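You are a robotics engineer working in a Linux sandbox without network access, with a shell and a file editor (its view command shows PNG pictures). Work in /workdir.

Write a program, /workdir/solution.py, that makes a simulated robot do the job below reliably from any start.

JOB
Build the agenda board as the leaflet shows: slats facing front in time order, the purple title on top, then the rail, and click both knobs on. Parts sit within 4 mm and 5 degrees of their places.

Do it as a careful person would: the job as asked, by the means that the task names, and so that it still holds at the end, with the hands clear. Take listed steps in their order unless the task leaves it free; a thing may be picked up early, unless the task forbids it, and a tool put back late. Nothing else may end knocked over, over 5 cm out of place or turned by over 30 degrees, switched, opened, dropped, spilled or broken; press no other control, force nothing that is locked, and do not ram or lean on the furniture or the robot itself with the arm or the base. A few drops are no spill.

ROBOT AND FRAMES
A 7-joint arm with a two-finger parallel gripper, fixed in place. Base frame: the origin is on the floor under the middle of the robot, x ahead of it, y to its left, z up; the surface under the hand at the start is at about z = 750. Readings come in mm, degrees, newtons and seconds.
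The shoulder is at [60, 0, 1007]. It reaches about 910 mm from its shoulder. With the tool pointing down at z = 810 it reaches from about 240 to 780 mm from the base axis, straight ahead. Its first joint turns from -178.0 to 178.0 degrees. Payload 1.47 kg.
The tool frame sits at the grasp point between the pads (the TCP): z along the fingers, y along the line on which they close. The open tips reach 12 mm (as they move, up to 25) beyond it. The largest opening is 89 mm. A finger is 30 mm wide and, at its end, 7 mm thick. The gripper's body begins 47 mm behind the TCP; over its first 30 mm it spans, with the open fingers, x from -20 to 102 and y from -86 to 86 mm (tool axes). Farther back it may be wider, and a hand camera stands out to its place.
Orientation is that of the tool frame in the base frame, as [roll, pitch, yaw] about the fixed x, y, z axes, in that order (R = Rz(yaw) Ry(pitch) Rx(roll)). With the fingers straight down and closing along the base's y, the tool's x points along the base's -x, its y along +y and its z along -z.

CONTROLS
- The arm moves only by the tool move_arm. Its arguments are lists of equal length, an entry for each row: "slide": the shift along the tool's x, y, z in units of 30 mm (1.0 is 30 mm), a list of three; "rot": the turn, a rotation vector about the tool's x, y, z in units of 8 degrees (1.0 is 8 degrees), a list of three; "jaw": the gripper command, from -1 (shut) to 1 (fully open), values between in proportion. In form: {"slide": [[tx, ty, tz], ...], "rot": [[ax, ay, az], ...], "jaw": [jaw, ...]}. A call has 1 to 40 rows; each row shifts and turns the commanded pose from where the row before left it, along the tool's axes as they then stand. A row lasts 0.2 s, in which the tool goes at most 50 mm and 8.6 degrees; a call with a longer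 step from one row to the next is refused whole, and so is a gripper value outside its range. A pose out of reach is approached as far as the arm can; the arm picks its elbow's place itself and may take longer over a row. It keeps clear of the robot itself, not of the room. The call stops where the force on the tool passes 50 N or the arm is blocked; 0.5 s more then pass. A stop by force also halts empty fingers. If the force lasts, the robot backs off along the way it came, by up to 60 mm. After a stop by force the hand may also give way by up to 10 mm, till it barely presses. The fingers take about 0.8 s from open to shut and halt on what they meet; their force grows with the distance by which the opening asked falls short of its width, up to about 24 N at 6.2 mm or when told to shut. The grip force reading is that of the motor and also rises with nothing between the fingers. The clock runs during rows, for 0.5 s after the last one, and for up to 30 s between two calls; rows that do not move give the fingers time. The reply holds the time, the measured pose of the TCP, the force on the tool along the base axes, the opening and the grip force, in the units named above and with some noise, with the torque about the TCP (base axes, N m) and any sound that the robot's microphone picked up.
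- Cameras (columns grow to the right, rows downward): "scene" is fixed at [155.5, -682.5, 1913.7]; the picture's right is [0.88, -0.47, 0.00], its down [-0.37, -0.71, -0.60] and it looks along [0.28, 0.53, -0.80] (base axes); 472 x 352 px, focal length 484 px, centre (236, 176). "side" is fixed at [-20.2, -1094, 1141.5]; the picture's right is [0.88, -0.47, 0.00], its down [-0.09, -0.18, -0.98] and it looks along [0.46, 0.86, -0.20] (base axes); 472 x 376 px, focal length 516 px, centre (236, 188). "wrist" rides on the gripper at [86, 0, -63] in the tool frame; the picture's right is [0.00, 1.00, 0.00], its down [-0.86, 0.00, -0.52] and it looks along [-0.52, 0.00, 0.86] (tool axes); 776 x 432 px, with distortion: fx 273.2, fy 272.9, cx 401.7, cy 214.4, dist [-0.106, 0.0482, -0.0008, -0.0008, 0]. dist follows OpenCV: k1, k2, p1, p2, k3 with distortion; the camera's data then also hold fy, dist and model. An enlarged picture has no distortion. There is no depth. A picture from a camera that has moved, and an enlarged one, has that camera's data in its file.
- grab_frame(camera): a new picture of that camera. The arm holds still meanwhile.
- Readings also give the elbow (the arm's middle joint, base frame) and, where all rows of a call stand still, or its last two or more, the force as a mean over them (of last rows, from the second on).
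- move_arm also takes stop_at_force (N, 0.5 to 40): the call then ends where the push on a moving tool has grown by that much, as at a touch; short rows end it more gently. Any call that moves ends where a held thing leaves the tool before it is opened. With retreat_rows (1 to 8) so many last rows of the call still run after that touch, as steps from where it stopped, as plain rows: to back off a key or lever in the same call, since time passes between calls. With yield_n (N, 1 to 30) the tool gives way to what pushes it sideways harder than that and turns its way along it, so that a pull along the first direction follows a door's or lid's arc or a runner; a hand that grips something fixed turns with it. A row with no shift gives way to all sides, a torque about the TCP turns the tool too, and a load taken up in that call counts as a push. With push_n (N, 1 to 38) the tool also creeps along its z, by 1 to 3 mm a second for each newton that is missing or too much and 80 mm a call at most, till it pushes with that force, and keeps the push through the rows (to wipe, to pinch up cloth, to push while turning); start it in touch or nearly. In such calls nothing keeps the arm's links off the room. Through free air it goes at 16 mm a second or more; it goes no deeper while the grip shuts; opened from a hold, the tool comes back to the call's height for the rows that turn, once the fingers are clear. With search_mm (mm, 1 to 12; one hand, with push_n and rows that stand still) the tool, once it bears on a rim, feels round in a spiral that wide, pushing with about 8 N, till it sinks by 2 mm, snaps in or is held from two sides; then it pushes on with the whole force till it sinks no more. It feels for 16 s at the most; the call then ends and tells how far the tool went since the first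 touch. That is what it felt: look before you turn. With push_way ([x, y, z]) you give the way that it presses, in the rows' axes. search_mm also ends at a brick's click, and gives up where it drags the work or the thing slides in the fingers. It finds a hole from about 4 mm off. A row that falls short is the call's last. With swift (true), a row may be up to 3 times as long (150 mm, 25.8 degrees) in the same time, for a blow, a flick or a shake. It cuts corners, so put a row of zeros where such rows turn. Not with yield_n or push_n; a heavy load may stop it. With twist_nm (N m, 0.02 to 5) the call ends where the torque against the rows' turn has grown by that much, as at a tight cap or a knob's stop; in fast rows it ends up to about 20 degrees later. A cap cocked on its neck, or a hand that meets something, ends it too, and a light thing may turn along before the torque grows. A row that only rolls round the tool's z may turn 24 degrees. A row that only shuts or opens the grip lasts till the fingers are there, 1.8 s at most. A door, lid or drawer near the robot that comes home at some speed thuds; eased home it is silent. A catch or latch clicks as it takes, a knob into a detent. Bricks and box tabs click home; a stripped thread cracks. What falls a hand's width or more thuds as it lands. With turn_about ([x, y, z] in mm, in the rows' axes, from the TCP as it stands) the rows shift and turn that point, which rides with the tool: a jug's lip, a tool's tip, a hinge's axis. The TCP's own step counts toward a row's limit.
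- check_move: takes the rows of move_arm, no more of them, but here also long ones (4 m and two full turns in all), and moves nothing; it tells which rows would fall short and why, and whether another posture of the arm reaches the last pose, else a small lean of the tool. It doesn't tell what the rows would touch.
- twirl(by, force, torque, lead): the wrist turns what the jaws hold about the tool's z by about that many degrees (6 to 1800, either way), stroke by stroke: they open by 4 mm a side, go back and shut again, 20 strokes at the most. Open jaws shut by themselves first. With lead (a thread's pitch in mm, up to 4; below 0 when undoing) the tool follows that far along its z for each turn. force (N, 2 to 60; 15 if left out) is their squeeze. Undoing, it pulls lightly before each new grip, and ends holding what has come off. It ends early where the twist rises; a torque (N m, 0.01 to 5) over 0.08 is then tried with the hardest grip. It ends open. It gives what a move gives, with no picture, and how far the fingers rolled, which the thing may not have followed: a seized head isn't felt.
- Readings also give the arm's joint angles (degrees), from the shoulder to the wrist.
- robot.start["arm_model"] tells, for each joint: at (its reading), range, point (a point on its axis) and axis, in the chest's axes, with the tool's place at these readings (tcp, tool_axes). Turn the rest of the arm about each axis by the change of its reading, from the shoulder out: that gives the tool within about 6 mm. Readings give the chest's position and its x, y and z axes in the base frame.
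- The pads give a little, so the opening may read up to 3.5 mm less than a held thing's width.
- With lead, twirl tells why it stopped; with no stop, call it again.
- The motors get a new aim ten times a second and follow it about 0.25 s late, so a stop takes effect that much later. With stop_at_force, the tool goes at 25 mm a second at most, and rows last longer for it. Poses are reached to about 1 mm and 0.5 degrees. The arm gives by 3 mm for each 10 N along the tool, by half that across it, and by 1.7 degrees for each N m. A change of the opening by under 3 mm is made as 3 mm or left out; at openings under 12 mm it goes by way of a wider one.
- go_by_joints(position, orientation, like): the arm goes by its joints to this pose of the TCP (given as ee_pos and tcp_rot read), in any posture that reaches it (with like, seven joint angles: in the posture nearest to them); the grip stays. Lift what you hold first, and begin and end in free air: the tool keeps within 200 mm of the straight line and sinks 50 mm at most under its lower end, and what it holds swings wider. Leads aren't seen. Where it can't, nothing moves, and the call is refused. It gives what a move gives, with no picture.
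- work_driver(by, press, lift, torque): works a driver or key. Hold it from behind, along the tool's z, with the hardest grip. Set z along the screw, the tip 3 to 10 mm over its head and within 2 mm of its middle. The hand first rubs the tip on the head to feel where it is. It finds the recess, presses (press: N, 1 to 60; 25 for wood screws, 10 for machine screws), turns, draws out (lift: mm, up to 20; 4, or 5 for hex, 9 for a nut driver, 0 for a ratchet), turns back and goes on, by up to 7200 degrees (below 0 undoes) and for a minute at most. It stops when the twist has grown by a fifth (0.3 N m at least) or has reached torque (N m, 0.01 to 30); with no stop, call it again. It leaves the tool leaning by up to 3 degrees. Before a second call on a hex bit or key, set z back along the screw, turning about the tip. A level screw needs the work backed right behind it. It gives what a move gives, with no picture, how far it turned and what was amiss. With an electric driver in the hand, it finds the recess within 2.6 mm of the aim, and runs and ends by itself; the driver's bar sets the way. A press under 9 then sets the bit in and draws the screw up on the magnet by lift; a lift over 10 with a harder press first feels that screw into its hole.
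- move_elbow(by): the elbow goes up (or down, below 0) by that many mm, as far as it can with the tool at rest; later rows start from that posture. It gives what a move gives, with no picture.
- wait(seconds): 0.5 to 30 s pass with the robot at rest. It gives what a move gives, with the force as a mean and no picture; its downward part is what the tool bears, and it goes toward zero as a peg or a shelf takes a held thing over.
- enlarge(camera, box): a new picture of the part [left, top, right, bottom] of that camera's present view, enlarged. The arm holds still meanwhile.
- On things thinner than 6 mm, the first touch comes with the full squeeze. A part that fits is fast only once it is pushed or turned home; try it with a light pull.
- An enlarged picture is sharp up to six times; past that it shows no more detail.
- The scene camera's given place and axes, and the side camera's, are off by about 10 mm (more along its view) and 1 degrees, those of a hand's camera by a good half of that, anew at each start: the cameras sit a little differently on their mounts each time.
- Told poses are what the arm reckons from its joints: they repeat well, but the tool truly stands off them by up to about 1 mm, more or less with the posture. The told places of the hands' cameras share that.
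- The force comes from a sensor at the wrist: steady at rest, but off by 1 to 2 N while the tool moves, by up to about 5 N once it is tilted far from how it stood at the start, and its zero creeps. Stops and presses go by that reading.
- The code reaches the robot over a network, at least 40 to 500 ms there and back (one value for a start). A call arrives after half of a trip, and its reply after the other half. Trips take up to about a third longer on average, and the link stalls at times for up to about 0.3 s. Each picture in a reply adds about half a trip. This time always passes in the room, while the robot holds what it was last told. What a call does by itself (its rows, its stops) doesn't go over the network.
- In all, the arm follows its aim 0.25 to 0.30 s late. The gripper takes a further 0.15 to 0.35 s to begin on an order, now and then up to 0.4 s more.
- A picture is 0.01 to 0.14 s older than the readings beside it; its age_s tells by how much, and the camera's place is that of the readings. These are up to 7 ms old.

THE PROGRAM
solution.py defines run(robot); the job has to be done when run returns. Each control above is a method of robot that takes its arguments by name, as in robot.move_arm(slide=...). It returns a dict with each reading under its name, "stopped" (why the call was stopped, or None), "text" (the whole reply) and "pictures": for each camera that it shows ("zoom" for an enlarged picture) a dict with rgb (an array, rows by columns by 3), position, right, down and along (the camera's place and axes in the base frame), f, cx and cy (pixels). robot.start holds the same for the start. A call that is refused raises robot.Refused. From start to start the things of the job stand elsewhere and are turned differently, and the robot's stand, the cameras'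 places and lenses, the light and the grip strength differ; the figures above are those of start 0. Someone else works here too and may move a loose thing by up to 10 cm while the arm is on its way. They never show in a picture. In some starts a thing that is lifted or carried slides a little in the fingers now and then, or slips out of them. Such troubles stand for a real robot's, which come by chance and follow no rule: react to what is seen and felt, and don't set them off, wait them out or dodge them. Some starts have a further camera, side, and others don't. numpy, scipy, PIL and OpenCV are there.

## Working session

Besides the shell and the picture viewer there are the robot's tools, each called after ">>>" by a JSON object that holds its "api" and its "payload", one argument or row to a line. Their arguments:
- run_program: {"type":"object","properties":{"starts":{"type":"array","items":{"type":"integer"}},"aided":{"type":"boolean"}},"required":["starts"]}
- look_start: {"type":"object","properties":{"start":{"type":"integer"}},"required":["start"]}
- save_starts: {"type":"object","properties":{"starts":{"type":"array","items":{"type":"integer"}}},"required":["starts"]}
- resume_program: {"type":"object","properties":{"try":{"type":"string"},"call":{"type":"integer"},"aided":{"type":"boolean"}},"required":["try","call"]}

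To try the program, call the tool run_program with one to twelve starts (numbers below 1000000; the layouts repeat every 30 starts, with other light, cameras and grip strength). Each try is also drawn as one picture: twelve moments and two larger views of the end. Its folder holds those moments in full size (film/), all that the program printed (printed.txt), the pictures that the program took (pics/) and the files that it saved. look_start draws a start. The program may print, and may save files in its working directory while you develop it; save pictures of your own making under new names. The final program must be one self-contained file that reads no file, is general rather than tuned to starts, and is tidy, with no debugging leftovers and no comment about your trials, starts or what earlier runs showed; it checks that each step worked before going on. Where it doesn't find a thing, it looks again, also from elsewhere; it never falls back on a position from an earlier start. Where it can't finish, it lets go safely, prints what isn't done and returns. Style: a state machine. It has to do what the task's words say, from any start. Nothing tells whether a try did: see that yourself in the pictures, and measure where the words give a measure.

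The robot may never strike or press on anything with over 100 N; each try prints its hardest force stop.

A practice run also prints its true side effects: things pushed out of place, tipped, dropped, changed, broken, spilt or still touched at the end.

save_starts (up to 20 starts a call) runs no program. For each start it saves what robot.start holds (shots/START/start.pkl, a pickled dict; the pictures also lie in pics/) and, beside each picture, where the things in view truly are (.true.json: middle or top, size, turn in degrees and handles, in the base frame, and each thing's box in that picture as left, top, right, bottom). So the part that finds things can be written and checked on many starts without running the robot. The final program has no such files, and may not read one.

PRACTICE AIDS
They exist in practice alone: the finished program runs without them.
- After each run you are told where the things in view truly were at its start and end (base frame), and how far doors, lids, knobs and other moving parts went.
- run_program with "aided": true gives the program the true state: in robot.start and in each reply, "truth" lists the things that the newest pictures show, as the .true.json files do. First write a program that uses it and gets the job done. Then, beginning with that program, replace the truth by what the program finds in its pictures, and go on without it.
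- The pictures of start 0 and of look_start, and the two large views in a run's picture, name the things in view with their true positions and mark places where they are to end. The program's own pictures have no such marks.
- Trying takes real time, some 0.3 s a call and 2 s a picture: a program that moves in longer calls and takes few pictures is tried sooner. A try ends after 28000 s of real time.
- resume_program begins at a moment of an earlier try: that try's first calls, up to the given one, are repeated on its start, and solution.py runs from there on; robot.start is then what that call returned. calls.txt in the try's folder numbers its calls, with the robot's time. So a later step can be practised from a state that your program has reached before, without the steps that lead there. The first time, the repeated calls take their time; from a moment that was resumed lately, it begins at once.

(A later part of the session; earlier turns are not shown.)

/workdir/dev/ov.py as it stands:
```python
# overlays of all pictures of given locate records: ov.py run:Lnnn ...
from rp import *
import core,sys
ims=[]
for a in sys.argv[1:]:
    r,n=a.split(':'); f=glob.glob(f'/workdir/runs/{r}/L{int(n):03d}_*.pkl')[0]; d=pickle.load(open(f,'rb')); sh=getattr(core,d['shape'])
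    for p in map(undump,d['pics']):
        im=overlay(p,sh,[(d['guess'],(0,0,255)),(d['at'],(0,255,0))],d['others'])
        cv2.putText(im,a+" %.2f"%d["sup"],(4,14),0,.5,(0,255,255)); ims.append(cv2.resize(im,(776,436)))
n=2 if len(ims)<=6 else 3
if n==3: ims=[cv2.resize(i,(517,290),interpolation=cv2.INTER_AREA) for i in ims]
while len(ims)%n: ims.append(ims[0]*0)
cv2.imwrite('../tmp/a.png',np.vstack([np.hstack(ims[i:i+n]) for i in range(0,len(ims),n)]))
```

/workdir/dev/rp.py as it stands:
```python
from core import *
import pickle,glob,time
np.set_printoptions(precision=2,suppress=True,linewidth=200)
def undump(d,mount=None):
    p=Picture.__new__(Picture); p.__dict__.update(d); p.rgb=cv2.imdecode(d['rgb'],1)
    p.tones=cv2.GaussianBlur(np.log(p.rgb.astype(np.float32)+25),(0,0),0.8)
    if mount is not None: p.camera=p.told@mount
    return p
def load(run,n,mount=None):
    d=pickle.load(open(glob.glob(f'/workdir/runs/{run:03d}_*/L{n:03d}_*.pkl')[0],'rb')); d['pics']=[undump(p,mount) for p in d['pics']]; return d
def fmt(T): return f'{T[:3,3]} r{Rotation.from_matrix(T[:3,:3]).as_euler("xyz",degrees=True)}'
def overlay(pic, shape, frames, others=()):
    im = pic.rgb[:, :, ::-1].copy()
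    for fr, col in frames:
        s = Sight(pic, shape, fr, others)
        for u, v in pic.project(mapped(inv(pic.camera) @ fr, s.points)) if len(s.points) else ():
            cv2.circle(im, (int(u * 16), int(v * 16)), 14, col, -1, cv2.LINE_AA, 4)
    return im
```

```bash
cd /workdir && cat src/f_grasps.py
```

```text
# -------------------------------------------------------------------------------- grasps

REGRASP_COST = 5.0
FREE_LEAN = 8.0


@dataclass(eq=False)
class Grasp:
    frame: np.ndarray       # the tool's pose in the part's frame
    stance: np.ndarray      # the part's pose in which the grasp comes from above
    onto: np.ndarray        # the stance into which the part can be turned in this grasp
    tilt: float             # the tool's tilt from straight down in that stance
    width: float            # the part's width between the fingers
    opening: float          # the opening with which the fingers come and go
    hover: float            # the rise of the tool at which the fingers are clear of the part
    cost: float
    feel: float = 0.0       # how much deeper the fingers go unless they touch the ground
    lean: float = 0.0       # the angle by which the closing fingers tip the part in its holder

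    def tipped(self, at):
        """The pose that the part at `at` takes when the fingers have closed on it."""
        return at @ pose((0, 0, SLOT_DEPTH), (self.lean, 0, 0)) @ level(z=-SLOT_DEPTH)

    def misfit(self, at):
        """A cost for how far the part at `at` is from the stance that the grasp is meant for."""
        upright = 1.0 if on_its_side(at @ self.frame) else (at @ inv(self.stance))[2, 2]
        return 10 * (1 - upright) if upright > 0.7 else np.inf


def lowest_tip(tool):
    """The lowest corner of the shut fingertips."""
    return min(mapped(tool, [(-15, 0, FINGER_REACH), (15, 0, FINGER_REACH)]), key=lambda tip: tip[2])


def grasp(shape, heading, tilt, offset, lowest, width, play, cost, stance=UPRIGHT, onto=UPRIGHT, **details):
    """A grasp `offset` mm toward the camera, with the fingers' lowest corner at height `lowest`
    and an opening that is by `play` wider than the part."""
    tool = aimed(offset * toward(heading), heading, tilt)
    frame = inv(stance) @ raised(tool, lowest - lowest_tip(tool)[2])
    hover = shape.heights(stance)[1] - lowest + 9
    return Grasp(frame, stance, onto, tilt, width, width + play, hover, cost, **details)


def slat_grasps(styles):
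    """Grasps from either end. A slat has play in its slot, so a far one can be taken leaning;
    beyond FREE_LEAN it may wedge."""
    return [grasp(SLAT, heading, tilt, offset, 3 + abs(lean) / 4, 5, 13 + abs(lean) / 4,
                  cost + (lean / 6) ** 2 + 2 * max(0, abs(lean) - FREE_LEAN), lean=lean)
            for heading in (0, 180) for tilt, offset, cost in styles
            for lean in (0, 4, -4, 8, -8, 11, -11, 14, -14, 16, -16, 19, -19)]


def fallen_slat_grasps():
    """Grasps in which a slat is laid on the posts' tops, where the fingers get at its faces."""
    by_edges = [grasp(SLAT, heading, tilt, offset, 4, 24, play, 2 * REGRASP_COST + cost + abs(offset) / 30,
                      stance, feel=8)
                for stance in FLAT_SLATS for heading in (0, 180) for offset in (0, 45, -45)
                for tilt, play, cost in ((0, 12, 0.5), (15, 12, 0), (30, 12, 1), (15, 7, 1))]
    return by_edges + [grasp(SLAT, heading, tilt, 8, 3, 5, 13, 2 * REGRASP_COST, UPENDED_SLAT)
                       for heading in (0, 180) for tilt in (10, 20, 35)]


def shifting_grasps(shape, stance, width, cost, headings=(0, 180)):
    """Grasps that only serve to lay a fallen part down in a better place."""
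    return [grasp(shape, heading, tilt, 0, 2, width, 14, cost + tilt / 30, stance, stance)
            for heading in headings for tilt in (5, 20, 35)]


def fallen_post_grasps():
    """Grasps in which a lying post is stood up, or else laid down the better way round."""
    for stance, width in zip(LYING_POSTS, (18, 24, 18, 24)):
        for tilt, cost in ((-15, 0), (0, 0.5), (-30, 1)):
            yield grasp(POST, 0, tilt, -8, 1.5, width, 14, REGRASP_COST + cost, stance)
        yield from shifting_grasps(POST, stance, width, 2 * REGRASP_COST)


def turning_grasps(stance, onto, cost):
    """Grasps that turn a knob from one stance onto another, just clear of the table in both."""
    turn = turn_of(stance @ inv(onto))[1]
    for (heading, sense), tilt in itertools.product(((0, 1), (180, -1)), range(-35, 66, 10)):
        if -35 <= tilt + sense * turn <= 65:
            yield min((grasp(KNOB, heading, tilt, offset, 2, 24.5, 14, cost, stance, onto)
                       for offset in range(-30, 31)),
                      key=lambda grip: abs(lowest_tip(onto @ grip.frame)[2] - 3))


def fallen_knob_grasps():
    """A knob on its head is first laid on its side, and stood up from there."""
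    return [*turning_grasps(LYING_KNOB, UPRIGHT, REGRASP_COST),
            *shifting_grasps(KNOB, LYING_KNOB, 25, 2 * REGRASP_COST),
            *shifting_grasps(KNOB, LYING_KNOB, KNOB_HEIGHT, 2 * REGRASP_COST + 2, (90, 270)),
            *turning_grasps(TIPPED_KNOB, LYING_KNOB, 3 * REGRASP_COST),
            *turning_grasps(UPENDED_KNOB, LYING_KNOB, 3 * REGRASP_COST),
            *shifting_grasps(KNOB, UPENDED_KNOB, 25, 4 * REGRASP_COST)]


@dataclass(eq=False)
class Kind:
    shape: Shape
    grasps: list            # the grasps in which the part can be put into its place
    fetching: list          # those that only serve to bring it to where it is grasped anew
    stances: list           # how it may lie after a fall, each with the span to be searched
    symmetries: tuple       # the turns about its upright axis under which it stays the same
    lift: float             # the rise that takes it clear of where it lay
    peek: tuple             # the shift (toward the camera, across, up) that bares its place
    play: tuple             # how far it may move between the pads: forward, down and tipping
    doubt: tuple            # how far a lead may be off: along, across and in its turn
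    proof: float            # the support with which a picture has to confirm it


POSTS = Kind(
    POST,
    grasps=[grasp(POST, heading, tilt, 0, POST_HEIGHT - 38, width, 16, cost)
            for heading, width in ((0, 18), (90, 24), (180, 18), (270, 24))
            for tilt, cost in ((0, 0.5), (10, 0), (20, 0), (28, 0.5), (35, 1.5))],
    fetching=list(fallen_post_grasps()),
    stances=[*[(level(yaw=yaw), (30, 30, 6, 0, 0, 45)) for yaw in (0, 90, 180, 270)],
             *[(level(yaw=yaw) @ stance, (40, 18, 14, 12, 10, 7))
               for stance in LYING_POSTS for yaw in (0, 180)]],
    symmetries=(0,), lift=39, peek=(-40, 0, 16), play=(10, 22, 12), doubt=(30, 30, 24), proof=0.62)
SLATS = Kind(
    SLAT,
    grasps=slat_grasps([(20, 8, 0), (25, 18, 1), (16, 2, 1.5)]),
    fetching=slat_grasps([(8, 0, 0.5), (30, 0, 0.3), (40, 0, 0.8), (30, -40, 1.2)]) + fallen_slat_grasps(),
    stances=[(SLAT.stance(rolled(angle)), (35, 22, 19, 22, 9, 7)) for angle in (0, 45, 90, 135)],
    symmetries=(0,), lift=34, peek=(0, 0, 0), play=(0, 22, 0), doubt=(50, 15, 7), proof=0.45)
RAILS = Kind(
    RAIL,
    grasps=[*[grasp(RAIL, 0, tilt, offset, -10, 22, 18, cost)
              for tilt, offset, cost in ((20, 30, 0), (30, 30, 1), (10, 42, 2))],
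            *[grasp(RAIL, 0, tilt, offset, 3, 22, 14, cost, feel=5)
              for tilt, offset, cost in ((30, 12, 8), (20, 26, 8.5))]],
    fetching=[],
    stances=[(RAIL.stance(rolled(angle)), (30, 20, 15, 10, 7, 7)) for angle in (0, 90)],
    symmetries=(0, 180), lift=32, peek=(0, 28, 0), play=(10, 14, 12), doubt=(25, 20, 7), proof=0.45)
KNOBS = Kind(
    KNOB,
    grasps=[grasp(KNOB, 0, tilt, 0, 2.5, 25, 17, cost)
            for tilt, cost in ((10, 0.5), (20, 0), (30, 1), (38, 3))],
    fetching=[*[grasp(KNOB, 0, tilt, -tilt / 4, 10, 25, 8, 0) for tilt in (0, 15, 30, 45, 55)],
              *fallen_knob_grasps()],
    stances=[*[(stance, (22, 22, 2, 0, 0, 0)) for stance in (UPRIGHT, UPENDED_KNOB)],
             *[(level(yaw=yaw) @ stance, (22, 22, 2, 0, 0, 20))
               for stance in (LYING_KNOB, TIPPED_KNOB) for yaw in range(0, 360, 40)]],
    symmetries=tuple(range(0, 360, 15)), lift=45, peek=(-28, 0, 0), play=(0, 14, 0), doubt=(22, 22, 0),
    proof=0.55)
KINDS = {"post": POSTS, "rail": RAILS, "knob": KNOBS, **dict.fromkeys(SLAT_HUES, SLATS)}


def strain(tools, opening, obstacles, clutter=NOTHING):
    """A cost for tool poses near the arm's limits or near obstacles; infinite if impossible.
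    Clutter is known only roughly, so it rules nothing out."""
    spare = spare_reach(tools)
    if spare < 0 or tools[0, 2, 2] > 0.1:
        return np.inf
    body = body_boxes(tools, finger_boxes(opening))
    gap = gaps(body, obstacles).min()
    if gap < 2.5:
        return np.inf
    outstretched = max(0.0, tools[0, :3, 2] @ toward(azimuth(tools[0, :3, 3])) - 0.75)
    squeeze = 12 - gaps(body, clutter, 12.0).min()
    return 30 / (spare + 6) + 20 * outstretched + 8 / gap + squeeze * (0.1 + 0.04 * squeeze)


def easiest(kind, grip, at, rise, obstacles, clutter=NOTHING, failures=NOTHING):
    """Of the poses that are the same to the part as `at`, the one at which the arm has the least
    strain in that grasp, from there to `rise` away; and that strain. Tool poses near those of
    earlier failures count as strained."""
    def cost(frame):
        misfit, tool = grip.misfit(frame), frame @ grip.frame
        if misfit == np.inf:
            return misfit
        distances = np.linspace(0, max(rise, grip.hover), 2 + int(rise / 50))
        way = np.array([withdrawn(tool, distance) for distance in distances])
        return (misfit + strain(way, grip.opening, obstacles, clutter)
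                + sum(8 * np.exp(-sum(difference(tool, failure)) / 30) for failure in failures))

    poses = [at @ level(yaw=turn) for turn in kind.symmetries]
    costs = [cost(frame) for frame in poses]
    return poses[np.argmin(costs)], min(costs)
```

```bash
cd /workdir && ls runs/030_start134/pics | sed -n 1,400p | grep png | awk 'NR>25' | head -30 | tr '\n' ' '; cat dev/raw.py | head -30; cd dev; python ov.py 030_start134:52 030_start134:68 030_start134:81 030_start134:36
```

```text
076_zoom.png 077_zoom.png 084_zoom.png 085_zoom.png 087_zoom.png 088_zoom.png 092_zoom.png 093_zoom.png 095_zoom.png 098_zoom.png 103_zoom.png 107_zoom.png 121_zoom.png 122_zoom.png 124_zoom.png 129_zoom.png 139_wrist.png 141_wrist.png 144_wrist.png 148_zoom.png 150_zoom.png 151_wrist.png 153_wrist.png 163_zoom.png 165_zoom.png 166_wrist.png 171_zoom.png 178_zoom.png 180_zoom.png 181_wrist.png # raw.py run:n[:k] ... : gamma-lifted pictures without and with overlay
from rp import *
import core,sys
ims=[]
for a in sys.argv[1:]:
    r,n,*k=a.split(':'); d=pickle.load(open(glob.glob(f'/workdir/runs/{r}/L{int(n):03d}_*.pkl')[0],'rb')); sh=getattr(core,d['shape'])
    p=undump(d['pics'][int(k[0]) if k else 0]); p.rgb=np.uint8(np.clip((p.rgb/np.percentile(p.rgb,98))**0.7,0,1)*255)
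    ims.append(np.hstack([cv2.resize(i,(776,436)) for i in (p.rgb[:,:,::-1],overlay(p,sh,[(d['guess'],(0,0,255)),(d['at'],(0,255,0))],d['others']))]))
cv2.imwrite('../tmp/a.png',np.vstack(ims))
```

View /workdir/tmp/a.png

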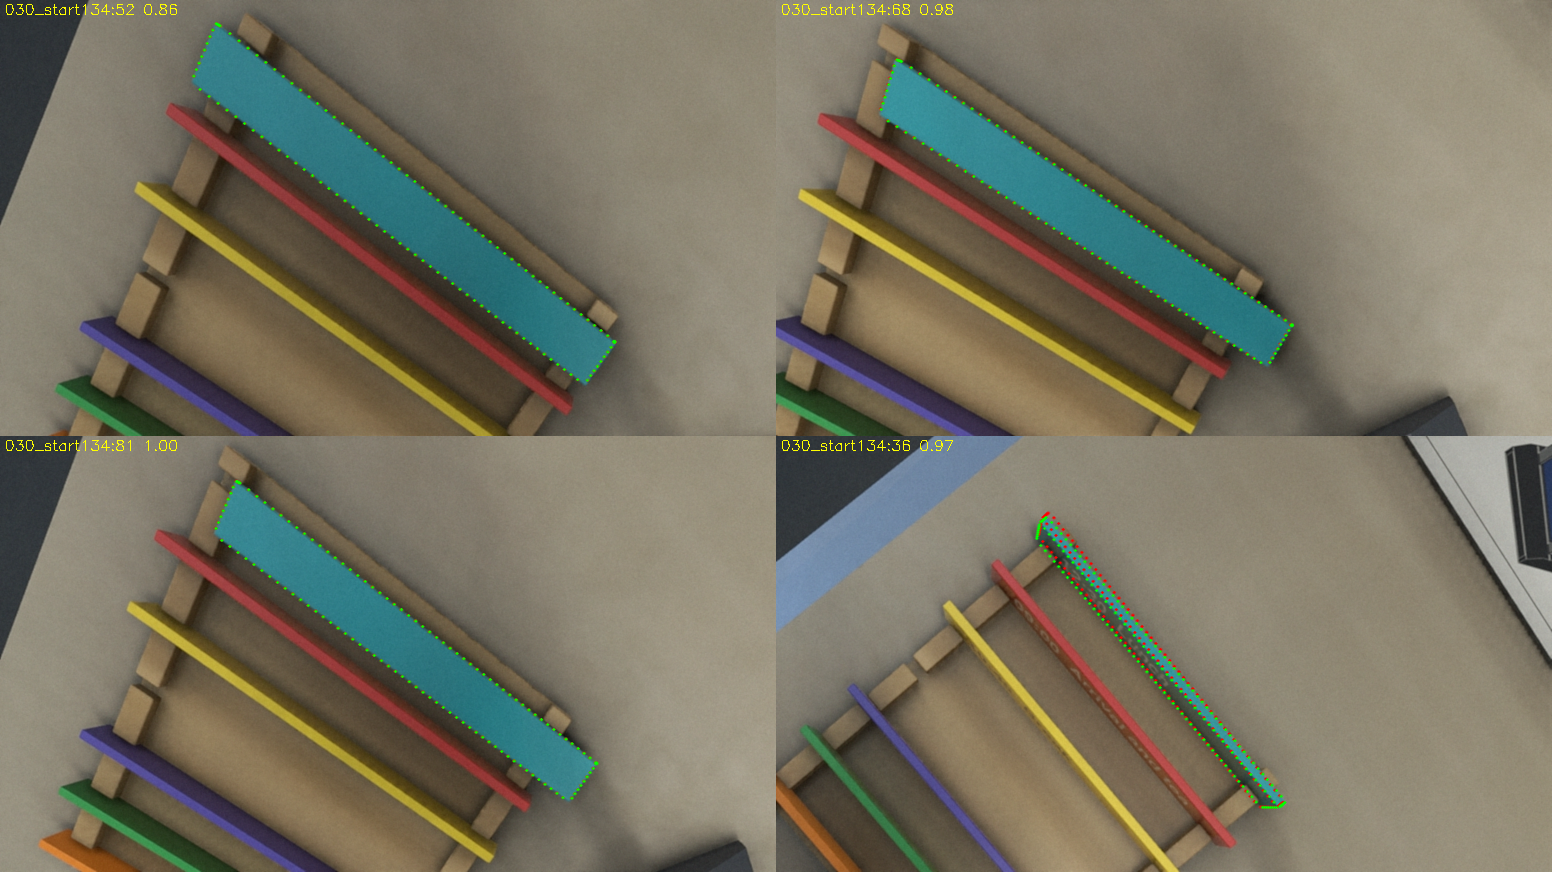

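```bash
cd /workdir && cat src/e_arm.py src/c_survey.py; awk '/slipped out/{f=1} f' runs/030_start134/log.txt | grep -E 'grasp|TROUBLE|stopped' | cut -c1-200
```

```text
# ----------------------------------------------------------------------------------- arm

class Trouble(Exception):
    """A step did not work."""


class Arm:
    """The robot's controls in terms of poses: `tool` is where the tool is, `aim` where it was sent."""

    def __init__(self, robot):
        self.robot = robot
        self.sounds = ""
        self.bias = np.eye(4)                          # the steady error of the pose readings
        self._note(robot.start)
        self.aim, self.opening = self.tool, FULL_OPENING
        self.mount = np.eye(4)
        self.wide_angle = Picture(robot.start["pictures"]["wrist"], self.mount)
        self.lens = inv(self.tool) @ self.wide_angle.told
        self.pairs = [(self.reading, self.wide_angle.told)]

    def _note(self, reply):
        self.reading = np.eye(4)
        self.reading[:3, :3] = Rotation.from_euler("xyz", reply["tcp_rot"], degrees=True).as_matrix()
        self.tool = pose(reply["ee_pos"]) @ self.bias @ self.reading
        self.reading[:3, 3] = reply["ee_pos"]
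        self.width, self.elbow = reply["width"], np.array(reply["elbow"])
        self.joints, self.load = np.array(reply["joint angles"], float), -reply["contact_force"][2]
        self.sounds += str(reply.get("heard", ""))

    @property
    def twisted(self):
        return abs(self.joints[2]) > 60

    @property
    def elbow_drift(self):
        """How far the elbow has swung from the place for which routes are planned."""
        return norm(self.elbow - posture(self.tool)[1])

    def follow(self, poses, **options):
        """Sends the tool through the poses, one a row; false if it was stopped on the way."""
        for first in range(0, len(poses), 40):
            rows = np.array(poses[first:first + 40])
            steps = inv(np.array([self.aim, *rows[:-1]])) @ rows
            reply = self.robot.move_arm(slide=(steps[:, :3, 3] / 30).tolist(),
                                        rot=[(turn_of(step) / 8).tolist() for step in steps],
                                        jaw=[2 * self.opening / FULL_OPENING - 1] * len(rows), **options)
            self._note(reply)
            if reply["stopped"] or "leant on" in reply["text"]:
                way = np.vstack([line_between(start, goal, 0.25, 0.25)
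                                 for start, goal in zip([self.aim, *rows], rows)])
                marks = np.array([(0, 0, 0, 1), (100, 0, 0, 1), (0, 100, 0, 1)]).T
                self.aim = way[norm((way - self.tool) @ marks, axis=(1, 2)).argmin()]
                return False
            self.aim = rows[-1]
        return True

    def slide(self, *goals, step=40.0, **options):
        """Goes in straight lines through the goals, `step` mm a row."""
        return self.follow([row for start, goal in zip([self.aim, *goals], goals)
                            for row in line_between(start, goal, step, min(8.0, step))], **options)

    def settle(self, goal, focus=(0, 0, 0)):
        """Shifts the aim until the tool's point `focus` stands where `goal` puts it. The arm
        turns in steps of half a degree, so only shifts can do that."""
        for gain in (1.0, 0.6):
            error = mapped(goal, focus) - mapped(self.tool, focus)
            if norm(error) < 0.85:
                break
            self.follow([pose(gain * error) @ self.aim] * 2)

    def travel(self, goal, obstacles, load=NOTHING):
        """Goes to the goal on a free route, with the boxes `load` in the hand."""
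        legs = plan_route(self.aim, goal, np.concatenate([finger_boxes(self.width), load]), obstacles)
        if legs is None:
            raise Trouble("there is no free route")
        for poses in legs:
            if not self.slide(*poses[::-2][::-1], step=48.0):
                raise Trouble("the arm was stopped on its way")
        if self.elbow_drift > 90:
            self._note(self.robot.move_elbow(by=200))
        if difference(self.tool, goal)[0] > 2.5:
            self.follow([self.aim] * 3)
        if difference(self.tool, goal)[0] > 3:
            self.aim = self.tool
            self.slide(goal, step=10)
        error = (self.tool - goal)[:3, 3]
        self.aim = pose(error * (1.0 if norm(error) > 3 else 0.3)) @ self.aim
        if norm(error) > 8:
            raise Trouble("the arm fell short")

    def rise_to(self, height):
        if height > self.aim[2, 3] + 1:
            self.slide(within_reach(raised(self.aim, height - self.aim[2, 3])), step=20)

    def leave(self, height):
        """Takes the open fingers off a part and up to that height."""
        if on_its_side(self.aim):
            self.slide(withdrawn(self.aim, 35), step=10)
        self.rise_to(height)

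    def unfold(self, goal):
        """Rises and, if it can, goes by the joints to the goal, so that the elbow is up."""
        self.rise_to(goal[2, 3])
        orientation = Rotation.from_matrix(goal[:3, :3]).as_euler("xyz", degrees=True)
        with contextlib.suppress(self.robot.Refused):
            for _ in range(2):
                like = self.joints.copy()
                like[::2] = azimuth(goal[:3, 3]), 0, 0, wrist_roll(goal)
                self._note(self.robot.go_by_joints(position=goal[:3, 3].tolist(),
                                                   orientation=orientation.tolist(), like=like.tolist()))
                self.aim = goal
                if self.elbow_drift < 20:
                    break

    def set_opening(self, opening):
        if opening != self.opening:
            self.opening = opening
            self.follow([self.aim])

    def _reconcile(self):
        """Fits the camera's place on the tool and the bias of the readings to all the pairs of a
        reading and a camera pose so far, so that both tell the same place of the tool."""
        errors = [inv(reading) @ camera @ inv(self.lens) for reading, camera in self.pairs]
        terms = [np.c_[np.eye(3), reading[:3, :3].T] for reading, _ in self.pairs]
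        values = [np.c_[error[:3, 3], turn_of(error)] for error in errors]
        fit = np.linalg.lstsq(np.vstack([*terms, 0.6 * np.eye(6)[3:]]),
                              np.vstack([*values, np.zeros((3, 2))]), rcond=None)[0]
        self.lens, self.bias = pose(*fit[:3].T) @ self.lens, pose(*fit[3:].T)

    def _picture(self, data, margin=0.0):
        picture = Picture(data, self.mount)
        if difference(self.tool @ self.lens, picture.told)[0] < 2.5:
            self.pairs.append((self.reading, picture.told))
            self._reconcile()
        self.tool = picture.told @ inv(self.lens)
        picture.hand = list(self.tool @ grown([*finger_boxes(self.width), HAND_BODY[0]], margin))
        return picture

    def wide_picture(self):
        return self._picture(self.robot.grab_frame(camera="wrist")["pictures"]["wrist"], 6.0)

    def close_picture(self, points, margin):
        """An enlarged picture of the points, as far as they are in view, and `margin` mm around."""
        around = (points[:, None] + margin * np.vstack([np.eye(3), -np.eye(3)])).reshape(-1, 3)
        pixels = self.wide_angle.project(mapped(inv(self.tool @ self.lens @ self.mount), around))
        size = self.wide_angle.size
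        low, high = np.clip(pixels.min(axis=0), 0, size), np.clip(pixels.max(axis=0), 0, size)
        half = np.maximum(high - low, size / 6) / 2
        middle = np.clip((low + high) / 2, half, size - half)
        corners = np.rint([*middle - half, *middle + half]).astype(int).tolist()
        return self._picture(self.robot.enlarge(camera="wrist", box=corners)["pictures"]["zoom"])

    def overlook(self, eye, target, turn=0.0):
        """The tool pose that puts the camera at `eye`, or as near as it gets, looking at `target`;
        `turn` is the camera's heading relative to the way from the robot."""
        eye = eye + max(0.0, NEAREST_EYE - norm((eye - SHOULDER)[:2])) * toward(azimuth(eye))
        heading = azimuth(eye) + turn
        ahead = np.degrees(np.arctan2((target - eye) @ toward(heading), eye[2] - target[2]))
        tool = aimed((0, 0, 0), heading, np.clip(ahead + 18, 0, 45))
        tool[:3, 3] = eye - mapped(tool, self.lens[:3, 3])
        return within_reach(tool)


# -------------------------------------------------------------------------------- survey

def ramp(values, low, high):
    return np.clip((values - low) / (high - low), 0, 1).astype(np.float32)


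def look_of(rgb, table, look):
    """How much each pixel has the look, from 0 to 1, judged against the table's colour. A look
    is a slat's name, "wood", "metal", "dark", "black", or "any" for all but the table."""
    soft = cv2.GaussianBlur(rgb.astype(np.float32), (0, 0), 0.7)
    if look in SLAT_HUES:
        hue, saturation, value = cv2.split(cv2.cvtColor(soft / np.float32(table), cv2.COLOR_RGB2HSV))
        low, high = SLAT_HUES[look]
        least = {"green": 0.22, "purple": 0.28, "teal": 0.33}.get(look, 0.42)
        return (ramp(np.abs(wrapped(hue - (low + high) / 2)) - (high - low) / 2, 3, -3)
                * ramp(saturation, least - 0.07, least + 0.07) * ramp(value, 0.12, 0.3))
    red, green, blue = cv2.split(np.log((soft + 8) / np.float32(table + 8)))
    warm, bright = red - blue, (red + green + blue) / 3
    plain = ramp(np.abs(green - (red + blue) / 2), 0.25, 0.15)
    if look == "wood":
        return ramp(warm, 0.08, 0.25) * ramp(warm, 1.1, 0.8) * plain
    if look == "metal":
        return ramp(warm, -0.06, -0.22) * ramp(warm, -0.9, -0.7) * ramp(bright, -0.9, -0.6) * plain
    if look == "dark":
        return ramp(bright, -0.25, -0.6) * ramp(warm, 0.0, -0.15) * plain
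    if look == "black":
        return ramp(bright, -0.55, -0.95) * ramp(warm, 0.35, 0.15)
    return np.maximum(ramp(np.abs(warm), 0.1, 0.22), ramp(bright, -0.6, -0.9))


class Survey:
    """Plan views of the table from wide pictures, in which things are spotted by their look."""

    CELL = 3.0
    XS, YS = np.arange(220.0, 920.0, CELL), np.arange(-580.0, 860.0, CELL)

    def __init__(self, pictures, others=()):
        self.pictures, self.others = pictures, others
        self.plan = functools.cache(self._plan)
        self.colours = [self._table_colour(picture) for picture in pictures]
        self.colour = np.mean(self.colours, axis=0)
        taken, known = self.plan("any", TABLE)
        self.bare = (taken < 0.5) & (known > 0)
        self.edge = self.YS[self.bare.sum(axis=0) * self.CELL > 110].max(initial=0.0)

    def _grid(self, z):
        return face_grid(np.eye(4), self.XS, self.YS, [z])

    def _table_colour(self, picture):
        """The commonest warm tint on the table's plane."""
        rgb, seen = picture.sample(picture.rgb, self._grid(TABLE)[::4, self.YS < 500][:, ::4])
        warm = np.log((rgb[seen, 0] + 8.0) / (rgb[seen, 2] + 8.0))
        return np.median(rgb[seen][warm >= np.percentile(warm, 40)], axis=0)

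    def _plan(self, look, z):
        """How much each cell at that height has the look, and whether it was seen. A slat's
        colour counts in any picture, all else only where all that show the cell agree."""
        views = [picture.sample(look_of(picture.rgb, colour, look), self._grid(z), self.others)
                 for picture, colour in zip(self.pictures, self.colours)]
        looks, seen = map(np.array, zip(*views))
        merged = (looks * seen).max(axis=0) if look in SLAT_HUES else np.where(seen, looks, 1).min(axis=0)
        return np.float32(merged * seen.any(axis=0)), np.float32(seen.any(axis=0))

    def spot(self, look, z, length, width, gap, rim, near=None):
        """Level poses on the table of patches of that look, height and size, the best first.
        From `gap` mm outside the patch, a rim has to look different. Patches count the more,
        the closer they are to the pose `near`."""
        alike, known = self.plan(look, z)
        other = known - (alike if look in SLAT_HUES else self.plan("any", z)[0])
        away = 0.0 if near is None else norm(self._grid(z)[..., :2] - near[:2, 3], axis=-1)
        likely = np.float32((self.YS < self.edge) / (1 + (away / 300) ** 2))
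        layers = np.dstack([alike * likely, known, other])
        boxes = [tuple(2 * int((side / 2 + grown) / self.CELL) + 1 for side in (length, width))
                 for grown in (0, gap, gap + rim)]
        inner, between, outer = np.prod(boxes, axis=1)
        middle, apart = np.array(alike.shape) / 2, max(0.4 * length, 24)
        patches = []
        step = 180.0 if length == width else np.degrees(max(10.0, width / 3) / length)
        for yaw in np.arange(0.0, 180.0, step):
            axes = level(yaw=yaw)[:2, :2]
            half = (middle @ np.abs(axes)).astype(int)
            warp = np.c_[axes, middle - axes @ half]
            turned = cv2.warpAffine(layers, warp[::-1], tuple(2 * half),
                                    flags=cv2.INTER_LINEAR | cv2.WARP_INVERSE_MAP)
            sums = [cv2.boxFilter(turned, -1, box, normalize=False) for box in boxes]
            inside, around = sums[0] / inner, (sums[2] - sums[1]) / (outer - between)
            scores = (inside[..., 0] / np.maximum(inside[..., 1], 0.8)
                      * (around[..., 2] / np.maximum(around[..., 1], 0.8)) ** 3)
            for _ in range(6):
                _, score, _, cell = cv2.minMaxLoc(scores)
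                cv2.circle(scores, cell, int(apart / self.CELL), 0, -1)
                x, y = warp @ (*cell, 1) * self.CELL + (self.XS[0], self.YS[0])
                patches.append((score, level(x, y, TABLE, yaw)))
        distinct = []
        for score, at in sorted(patches, key=lambda patch: -patch[0]):
            if score > 0.06 and all(difference(at, other)[0] > apart for other in distinct):
                distinct.append(at)
        return distinct

    def clearance(self, points):
        """How far the points are from whatever is not bare table."""
        bare = cv2.medianBlur(np.uint8(self.bare), 3)
        distances = cv2.distanceTransform(np.pad(bare, 1), cv2.DIST_L2, 3)[1:-1, 1:-1] * self.CELL
        cells = (points[..., :2] - (self.XS[0], self.YS[0])) / self.CELL
        return map_coordinates(distances, np.moveaxis(cells, -1, 0), order=1)

    def clutter(self, points):
        """Boxes for whatever stands around the points of a part, the part itself left out."""
        levels = np.array([10, 24, 40, 60, 80])
        solid = np.cumprod([self.plan("any", TABLE + z)[0][::3, ::3] > 0.5 for z in levels], axis=0)
        grid, heights = self._grid(TABLE)[::3, ::3], (solid.T * levels).max(axis=-1).T
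        away = norm(grid[:, :, None, :2] - points[:, :2], axis=-1).min(axis=-1)
        chosen = (heights > 0) & (away > 16) & (away < 130)
        return np.array([pose(foot) @ box((-4, 4), (-4, 4), (0, height))
                         for foot, height in zip(grid[chosen], heights[chosen])]).reshape(-1, 4, 4)
!! TROUBLE GAUGE the teal slipped out
   #128 265.8 move17 3 [598.0, 456.9, 796.0] [179.8, -4.8, -29.9] F[0.1, -0.2, 0.5] w0.0 j[40, 60, 2, 54, -8, 65, 75] e[271, 183, 1109]  stopped in row 13: the force on the tool changed by as much as 
  grasp [45.  26.5 12. ] r[ -90.    0. -180.] lean 0.0 direct False
   #142 297.9 move8 4 [588.7, 470.8, 804.5] [-178.4, 0.2, 92.7] F[0.6, -0.1, 0.9] w35.9 j[35, 66, 17, 42, -15, 75, -46] e[288, 177, 1080]  stopped in row 8: the force on the tool changed by as much as
!! TROUBLE PICK the hand did not get to the teal
  grasp [45.  26.5 12. ] r[90.  0.  0.] lean 0.0 direct False
   #155 328.3 move8 4 [588.1, 472.0, 804.9] [178.8, 0.0, -87.4] F[0.1, -0.4, 0.0] w36.5 j[42, 64, -1, 44, 2, 73, 128] e[274, 191, 1087]  stopped in row 8: the force on the tool changed by as much as w
!! TROUBLE PICK the hand did not get to the teal
  grasp [45.  26.5 12. ] r[ -90.    0. -180.] lean 0.0 direct False
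   #168 358.6 move8 4 [587.8, 470.2, 804.8] [-179.2, 0.0, 92.6] F[-0.1, 0.5, 0.7] w36.5 j[33, 64, 19, 46, -18, 72, -45] e[289, 172, 1089]  stopped in row 8: the force on the tool changed by as much as
!! TROUBLE PICK the hand did not get to the teal
  grasp [45.  26.5 12. ] r[90.  0.  0.] lean 0.0 direct False
!! TROUBLE PICK there is no free route
  grasp [45.  26.5 12. ] r[90.  0.  0.] lean 0.0 direct False
   #186 407.5 move10 4 [587.5, 470.9, 804.6] [178.6, -0.1, -87.1] F[0.2, -0.3, 0.8] w35.5 j[41, 64, 1, 44, 0, 73, 129] e[275, 189, 1088]  stopped in row 9: the force on the tool changed by as much as 
!! TROUBLE PICK the hand did not get to the teal
  grasp [45.  26.5 12. ] r[ -90.    0. -180.] lean 0.0 direct False
   #198 435.1 move10 4 [587.6, 470.1, 804.5] [-178.8, 0.0, 92.6] F[0.2, -0.2, 0.5] w35.5 j[34, 65, 19, 45, -17, 73, -45] e[289, 173, 1087]  stopped in row 10: the force on the tool changed by as much 
!! TROUBLE PICK the hand did not get to the teal
  grasp [45.  26.5 12. ] r[90.  0.  0.] lean 0.0 direct False
   #211 465.4 move10 4 [588.1, 471.4, 804.5] [178.7, 0.1, -87.1] F[0.1, -0.1, 0.8] w35.5 j[41, 64, 1, 44, 0, 73, 128] e[275, 189, 1087]  stopped in row 10: the force on the tool changed by as much as 
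!! TROUBLE PICK the hand did not get to the teal
  grasp [45.  26.5 12. ] r[ -90.    0. -180.] lean 0.0 direct False
!! TROUBLE PICK there is no free route
  grasp [45.  26.5 12. ] r[90.  0.  0.] lean 0.0 direct False
   #231 520.8 move8 4 [587.9, 471.1, 804.5] [178.6, 0.1, -87.1] F[-0.1, 0.3, 0.4] w36.5 j[40, 64, 4, 44, -3, 72, 130] e[278, 186, 1088]  stopped in row 8: the force on the tool changed by as much as w
!! TROUBLE PICK the hand did not get to the teal
```

```bash
cd /workdir && cat src/d_motion.py; ls dev; cat dev/build.sh
```

```text
# --------------------------------------------------------------------------------- reach

SHOULDER = np.array([60.0, 0.0, 1007.0])
UPPER_ARM, FOREARM, ELBOW_OFFSET, WRIST_OFFSET, HAND_LENGTH = 297.6, 351.1, 77.5, 76.0, 247.0
LEAST_STRETCH, MOST_STRETCH, MOST_ROLL, NEAREST_EYE = 190.0, 641.0, 163.0, 280.0
FULL_OPENING, FINGER_REACH = 89.0, 25.0
DOWN = rolled(180)
HAND_BODY = np.array([box((-30, 30), (-52, 52), (-100, -47)), box((-38, 38), (-52, 52), (-154, -100)),
                      box((-56, -33), (-17, 17), (-122, -84)), box((-38, 38), (-38, 38), (-200, -154)),
                      pose((92.7, 0, -74), (0, -31, 0)) @ box((-14, 14), (-22, 22), (-14, 14)),
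                      pose((65, 0, -105), (0, -42, 0)) @ box((-36, 36), (-15, 15), (-7, 7))])


def finger_boxes(opening):
    """The fingers and their links in the tool frame; the tips draw back as they open."""
    half = opening / 2
    tip = FINGER_REACH - 13 * (opening / FULL_OPENING) ** 2
    sections = [((half, half + 9), (tip - 12, tip)), ((half, half + 13), (tip - 40, tip - 12)),
                ((0.6 * half + 4, half + 28), (-36, tip - 40)), ((8, 0.7 * half + 55), (-57, -32))]
    return np.array([box((-15, 15), side * np.array(ys), zs) for ys, zs in sections for side in (1, -1)])


def aimed(position, heading, tilt):
    """The tool pointing down with its camera toward `heading`, then tilted that way."""
    return level(*position, heading) @ DOWN @ pitched(tilt)


def heading_of(tool):
    return bearing((tool[0, 0] - tool[1, 1], tool[1, 0] + tool[0, 1]))


def on_its_side(tool):
    """Whether one finger is above the other."""
    return abs(tool[2, 1]) > 0.7


def withdrawn(tool, distance):
    """The tool drawn off a part: upward, unless a finger is under the part."""
    return tool @ level(z=-1.3 * distance) if on_its_side(tool) else raised(tool, distance)


def azimuth(point):
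    return bearing(point - SHOULDER)


def stretch(tools):
    """The least distance from shoulder to wrist with which the tool poses are reached."""
    axis = tools[..., :3, 2]
    back = SHOULDER - tools[..., :3, 3] + HAND_LENGTH * axis
    return norm(back - WRIST_OFFSET * across(back, axis), axis=-1)


def posture(tools):
    """With the elbow up: the wrist, the elbow, the way from the tool's axis to the wrist, and the
    way from there along the forearm."""
    axis = tools[..., :3, 2]
    top = tools[..., :3, 3] - HAND_LENGTH * axis
    forearm_end = SHOULDER
    for _ in range(3):
        offset = across(forearm_end - top, axis)
        wrist = top + WRIST_OFFSET * offset
        line, length = unit(wrist - SHOULDER), norm(wrist - SHOULDER, axis=-1, keepdims=True)
        foot = np.clip((length + (UPPER_ARM ** 2 - FOREARM ** 2) / length) / 2, -UPPER_ARM, UPPER_ARM)
        elbow = SHOULDER + foot * line + np.sqrt(UPPER_ARM ** 2 - foot ** 2) * across(UP, line)
        forearm_end = elbow + ELBOW_OFFSET * across(elbow - SHOULDER + UP, unit(wrist - elbow))
    return wrist, elbow, offset, unit(forearm_end - wrist)


def wrist_roll(tools):
    """The last joint's angle, which is zero with the camera facing away from the robot."""
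    offset = posture(tools)[2]
    return np.degrees(np.arctan2((offset * tools[..., :3, 1]).sum(axis=-1),
                                 -(offset * tools[..., :3, 0]).sum(axis=-1)))


def spare_reach(tools):
    """How far the poses are from the arm's limits: mm of stretch or degrees of roll."""
    span = stretch(tools)
    return min(MOST_STRETCH - span.max(), span.min() - LEAST_STRETCH,
               MOST_ROLL - np.abs(wrist_roll(tools)).max())


def within_reach(tools):
    """The poses, drawn toward or away from the robot as far as the arm's stretch needs."""
    tools = tools.copy()
    for _ in range(6):
        span = stretch(tools)[..., None]
        outward = across(tools[..., :3, 3] - SHOULDER, UP)
        tools[..., :3, 3] += outward * (np.clip(span, LEAST_STRETCH, MOST_STRETCH) - span)
    return tools


def link_boxes(start, end, upward, width, height, overhang):
    along = unit(end - start)
    upward = across(upward, along)
    length = norm(end - start, axis=-1, keepdims=True) / 2 + overhang
    boxes = np.tile(np.eye(4), (len(along), 1, 1))
    boxes[:, :3] = np.stack([along * length, np.cross(upward, along) * width, upward * height,
                             (start + end) / 2], axis=-1)
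    return boxes


def arm_boxes(tools):
    """For each tool pose the boxes of the links. The forearm swings out to one side of the wrist."""
    wrist, elbow, offset, forearm = posture(tools)
    side = np.cross(offset, tools[:, :3, 2])
    bulge = wrist + 50 * side
    return np.stack([link_boxes(wrist - WRIST_OFFSET * offset, wrist, tools[:, :3, 2], 55, 47, 40),
                     link_boxes(bulge, bulge + 105 * forearm, np.cross(side, forearm), 60, 48, 42),
                     link_boxes(wrist, elbow, UP, 58, 48, 0),
                     link_boxes(elbow, SHOULDER, UP, 65, 55, 0)], axis=1)


def body_boxes(tools, carried):
    """For each tool pose the boxes of arm and hand; `carried` adds boxes in the tool frame."""
    return np.concatenate([tools[:, None] @ np.concatenate([HAND_BODY, carried]), arm_boxes(tools)], axis=1)


def line_between(start, goal, step, turn_step, unwind=False):
    """Poses after `start` up to `goal`. With `unwind` the tool turns about the vertical the
    way round that keeps the last joint off its stop, else the short way."""
    turn = 0.0
    if unwind:
        wanted = azimuth(goal[:3, 3]) - azimuth(start[:3, 3]) - wrist_roll(goal) + wrist_roll(start)
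        turn = wanted + wrapped(heading_of(goal) - heading_of(start) - wanted)
    lean = turn_of(inv(start) @ level(yaw=-turn) @ goal)
    way = goal[:3, 3] - start[:3, 3]
    count = int(max(norm(way) / step, (abs(turn) + norm(lean)) / turn_step)) + 1
    shares = np.arange(1, count + 1)[:, None] / count
    poses = np.tile(np.eye(4), (count, 1, 1))
    poses[:, :3, :3] = (Rotation.from_rotvec(shares * turn * UP, degrees=True).as_matrix()
                        @ start[:3, :3] @ Rotation.from_rotvec(shares * lean, degrees=True).as_matrix())
    poses[:, :3, 3] = start[:3, 3] + shares * way
    return poses


def plan_route(start, goal, carried, obstacles, margin=18.0):
    """The shortest route by up to two waypoints that keeps clear of the obstacles, as legs of
    poses; None if there is none. Near a tight end, that end's own gap is enough. No detour
    leads toward the back of the table, where the leaflet stands."""
    ends = np.array([start, goal])
    end_gaps = gaps(body_boxes(ends, carried), obstacles)

    def leg(first, last):
        poses = within_reach(line_between(first, last, 20.0, 4.0, unwind=True))
        poses[-1] = last
        away = norm(poses[:, None, :3, 3] - ends[:, :3, 3], axis=-1)
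        needed = np.minimum(margin, (end_gaps - 1 + 0.1 * away).min(axis=1))
        return poses if (gaps(body_boxes(poses, carried), obstacles) >= needed).all() else None

    shifts = np.array([(0, 0, height) + side * toward(90 + angle) for height in (0, 50, 110, 220)
                       for side, count in ((0, 1), (70, 5), (170, 5))
                       for angle in np.arange(count) * 45.0])
    options = [np.array([end, *within_reach(np.array([pose(shift) @ end for shift in shifts[1:]]))])
               for end in ends]
    leaving = functools.cache(lambda k: leg(start, options[0][k]))
    arriving = functools.cache(lambda k: leg(options[1][k], goal))
    detours = norm(shifts * (1.5, 1.5, 1), axis=1)
    lengths = (detours[:, None] + detours
               + norm(options[0][:, None, :3, 3] - options[1][:, :3, 3], axis=-1))
    tried = 0
    for out, back in zip(*np.unravel_index(np.argsort(lengths, axis=None), lengths.shape)):
        if (out and leaving(out) is None) or (back and arriving(back) is None):
            continue
        middle = leg(options[0][out], options[1][back])
        if middle is not None:
            return [leaving(out)] * bool(out) + [middle] + [arriving(back)] * bool(back)
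        tried += 1
        if tried > 1500:
            break
    return None
base.py
build.sh
cams.py
core.py
dry.sh
ed.py
exp1.py
exp2.py
exp3.py
fk.py
inject.py
layouts.py
lg.sh
m1.py
m2.py
meas.py
mont.py
ov.py
raw.py
reach.py
rp.py
scan.py
slips.py
sm.py
summ.py
t1.py
t10.py
t11.py
t12.py
t13.py
t14.py
t15.py
t16.py
t17.py
t18.py
t19.py
t2.py
t20.py
t21.py
t22.py
t23.py
t24.py
t3.py
t30.py
t31.py
t32.py
t33.py
t34.py
t35.py
t36.py
t37.py
t38.py
t39.py
t4.py
t40.py
t41.py
t42.py
t43.py
t5.py
t6.py
t7.py
t8.py
t9.py
tile.py
wrap.py
x1.py
zoom.py
#!/bin/bash
cd /workdir; cat src/*.py > dev/core.py
if [ "$1" = final ]; then cp dev/core.py solution.py; elif [ "$1" != core ]; then (cat dev/core.py dev/wrap.py; for f in "$@"; do cat dev/$f.py; done) > solution.py; fi
```

```bash
cd /workdir && cat dev/inject.py dev/exp1.py; sed -n 1,200p dev/wrap.py; cat dev/ed.py
```

```text
# ======================= dev fault injection: open the jaws during a carry =======================
_RNG = None; _DROP = dict(armed=False, left=None)
def _choose(rng): return {}
_carry = Builder.carry
def _carry2(self):
    global _RNG
    if _RNG is None:
        _RNG = np.random.default_rng(int(abs(self.plinth[0, 3] * 1000))); _DROP['left'] = _choose(_RNG); log('drops', _DROP['left'])
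    i = self.steps.index(self.step)
    _DROP['armed'] = _DROP['left'].get(i, 0) > 0
    if _DROP['armed']: _DROP['left'][i] -= 1
    try: return _carry(self)
    finally: _DROP['armed'] = False
Builder.carry = _carry2
_travel = Arm.travel
def _travel2(self, goal, obstacles, load=NOTHING):
    if not _DROP['armed']: return _travel(self, goal, obstacles, load)
    _DROP['armed'] = False
    legs = plan_route(self.aim, goal, np.concatenate([finger_boxes(self.width), load]), obstacles)
    keys = [p for poses in legs for p in poses[::-2][::-1]]
    rows = [row for a, b in zip([self.aim, *keys], keys) for row in line_between(a, b, 48, 8)]
    k = int(_RNG.integers(2, len(rows) + 1)); rows = np.array(rows[:k])
    steps = inv(np.array([self.aim, *rows[:-1]])) @ rows
    jaw = [-1.0] * k; jaw[-3:] = [2 * (self.width + 9) / FULL_OPENING - 1] * len(jaw[-3:])
    self._note(self.robot.move_arm(slide=(steps[:, :3, 3] / 30).tolist(), rot=[(turn_of(s) / 8).tolist() for s in steps], jaw=jaw))
    self.aim = rows[-1]; self.follow([self.aim] * 4); self.follow([self.aim] * 4)
    log('DROPPED', _B.step.name, k, _fmt(self.tool @ _B.held))
    raise Trouble("injected drop")
Arm.travel = _travel2
def _choose(rng):
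    if rng.random() < 0.0: return {}
    return {i: 1 for i in (2, 4, 6, 8, 9, 10, 11)}
_rec = Builder.recover
def _rec2(self):
    if self.held is not None and self.arm.empty:
        self.held = None; self.arm.set_opening(89); self.step.done = True; self.setbacks = 0
        while self.step and self.steps.index(self.step) in (3, 5, 7): self.step.done = True
        if self.step is None:
            for s in self.steps[2:]: s.done = False
            for _ in range(3): self.survey()
            return State.DONE
        return State.FIND
    return _rec(self)
Builder.recover = _rec2


# ======================= dev instrumentation =======================
import pickle as _pk, time as _time, traceback as _tb
np.set_printoptions(precision=2, suppress=True, linewidth=200)
_LOG = open('log.txt', 'w', buffering=1)
_N = dict(call=0, loc=0, pic=0, t=0.0, t0=_time.time())
def log(*a): print(*a, file=_LOG)
def _fmt(T): return f'{T[:3,3]} r{Rotation.from_matrix(T[:3,:3]).as_euler("xyz",degrees=True)}'
_SH = {id(v): k for k, v in globals().items() if isinstance(v, Shape)}
def overlay(pic, shape, frames, others=()):
    im = pic.rgb[:, :, ::-1].copy()
    for fr, col in frames:
        s = Sight(pic, shape, fr, others)
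        for u, v in pic.project(mapped(inv(pic.camera) @ fr, s.points)) if len(s.points) else ():
            cv2.circle(im, (int(u * 16), int(v * 16)), 14, col, -1, cv2.LINE_AA, 4)
    return im
def _dump(pic):
    d = dict(pic.__dict__); d.pop('tones'); d['rgb'] = cv2.imencode('.png', pic.rgb)[1]; return d
_locate = locate
def locate(pictures, shape, guess, span, sigma, others=(), pivot=None, tones=None):
    t = _time.time(); at, sup = _locate(pictures, shape, guess, span, sigma, others, pivot, tones)
    _N['loc'] += 1; n = f"L{_N['loc']:03d}_{_SH.get(id(shape))}"
    P = pivot if pivot is not None else guess @ pose(shape.middle); d = inv(P) @ at @ inv(guess) @ P
    log(f'  {n} sup {sup:.2f} d {d[:3,3]} r {turn_of(d)} at {_fmt(at)} {_time.time()-t:.1f}s')
    cv2.imwrite(n + '.jpg', overlay(pictures[0], shape, [(guess, (0, 0, 255)), (at, (0, 255, 0))], others))
    _pk.dump(dict(pics=[_dump(p) for p in pictures], shape=_SH.get(id(shape)), guess=guess, span=span, sigma=sigma, others=others, pivot=pivot,
                  tones=tones is not None, name=_B.step.name if _B.step else None, white=_B.plan_view.colour, at=at, sup=sup), open(n + '.pkl', 'wb'))
    return at, sup
_calibrate = calibrate
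def calibrate(*a):
    r = _calibrate(*a); log('  calib', r[0][:3, 3], turn_of(r[0]), _fmt(r[1]), round(r[2], 2)); return r
_con = Sight.contrast
def _con2(*a):
    r = _con(*a); log('  contrast', round(float(r), 2)); return r
Sight.contrast = _con2
_pc = print_contrast
def print_contrast(*a):
    r = _pc(*a); log('  print', round(float(r), 3)); return r
_spot = Survey.spot
def _spot2(self, *a, **k):
    t = _time.time(); r = _spot(self, *a, **k); log('  spot', a[0], ' '.join(f'({p[0,3]:.0f},{p[1,3]:.0f},{bearing(p[:3,0]):.0f})' for p in r[:5]), f'{_time.time()-t:.1f}s'); return r
Survey.spot = _spot2
_route = plan_route
def plan_route(*a, **k):
    t = _time.time(); r = _route(*a, **k)
    log('  route', None if r is None else [l[-1][:3, 3].round() for l in r], f'{_time.time()-t:.1f}s'); return r
class _Proxy:
    def __init__(s, r): s._r = r; s.start = r.start; s.Refused = r.Refused
    def __getattr__(s, n):
        f = getattr(s._r, n)
        def g(**k):
            r = f(**k); _N['call'] += 1
            for ln in r['text'].split('\n'):
                if 'leant' in ln or 'out of reach' in ln: log('   ?? text', ln[:150])
            if 'ee_pos' in r:
                _N['t'] = r['time']
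                log(f"   #{_N['call']} {r['time']} {n[:4]}{len(k.get('slide',()))} {k.get('stop_at_force','')} {r['ee_pos']} {r['tcp_rot']} F{r['contact_force']} w{r['width']} j{[round(j) for j in r['joint angles']]} e{[round(j) for j in r['elbow']]} {r.get('heard','')} {(r['stopped'] or '')[:70]}")
            else:
                p = list(r['pictures'].values())[0]; log(f"   #{_N['call']} {n} {k.get('box','')} {p['rgb'].shape} f{p['f']}")
            for t in (r.get('truth') or ()) if _N.get('truth', 1) else ():
                key = (t['name'], tuple(t['centre']), t.get('yaw'), t.get('tilt'))
                if key not in _SEEN and any(w in t['name'] for w in ('slat', 'post', 'rail', 'knob', 'plinth')): _SEEN.add(key); log('     truth', *key)
            return r
        return g
_SEEN = set()
for _s in State:
    if hasattr(Builder, _s.name.lower()):
        def _w(f, nm):
            def g(self):
                log(f"== {nm} {self.step.name if self.step else ''} call {_N['call']} real {_time.time()-_N['t0']:.0f}")
                try: r = f(self)
                except Trouble as e: log('!! TROUBLE', nm, e); raise
                if nm == 'SURVEY': _pk.dump([_dump(p) for p in self.plan_view.pictures], open(f'survey{self.surveys}.pkl', 'wb'))
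                if nm == 'STUDY': _pk.dump((self.arm.mount, self.plinth, self.plan_view.colour), open('study.pkl', 'wb'))
                if nm == 'PLAN' and self.move: log('  grasp', _fmt(self.move.grasp.frame), 'lean', self.move.grasp.lean, 'direct', self.move.direct)
                return r
            return g
        setattr(Builder, _s.name.lower(), _w(getattr(Builder, _s.name.lower()), _s.name))
def run(robot):
    global _B
    _B = Builder(_Proxy(robot))
    try: _B.run()
    except Exception: log(_tb.format_exc()); print(_tb.format_exc()[-600:])
    log('END real', round(_time.time() - _N['t0']), 'sim', _N['t'])
def sub(f,a,b,n=1):
    f='/workdir/'+(f if '/' in f else 'src/'+{'a':'a_geometry','b':'b_vision','c':'c_survey','d':'d_motion','e':'e_arm','f':'f_grasps','g':'g_builder'}[f]+'.py')
    s=open(f).read(); assert a in s,(f,a); open(f,'w').write(s.replace(a,b) if n==0 else s.replace(a,b,n))
```

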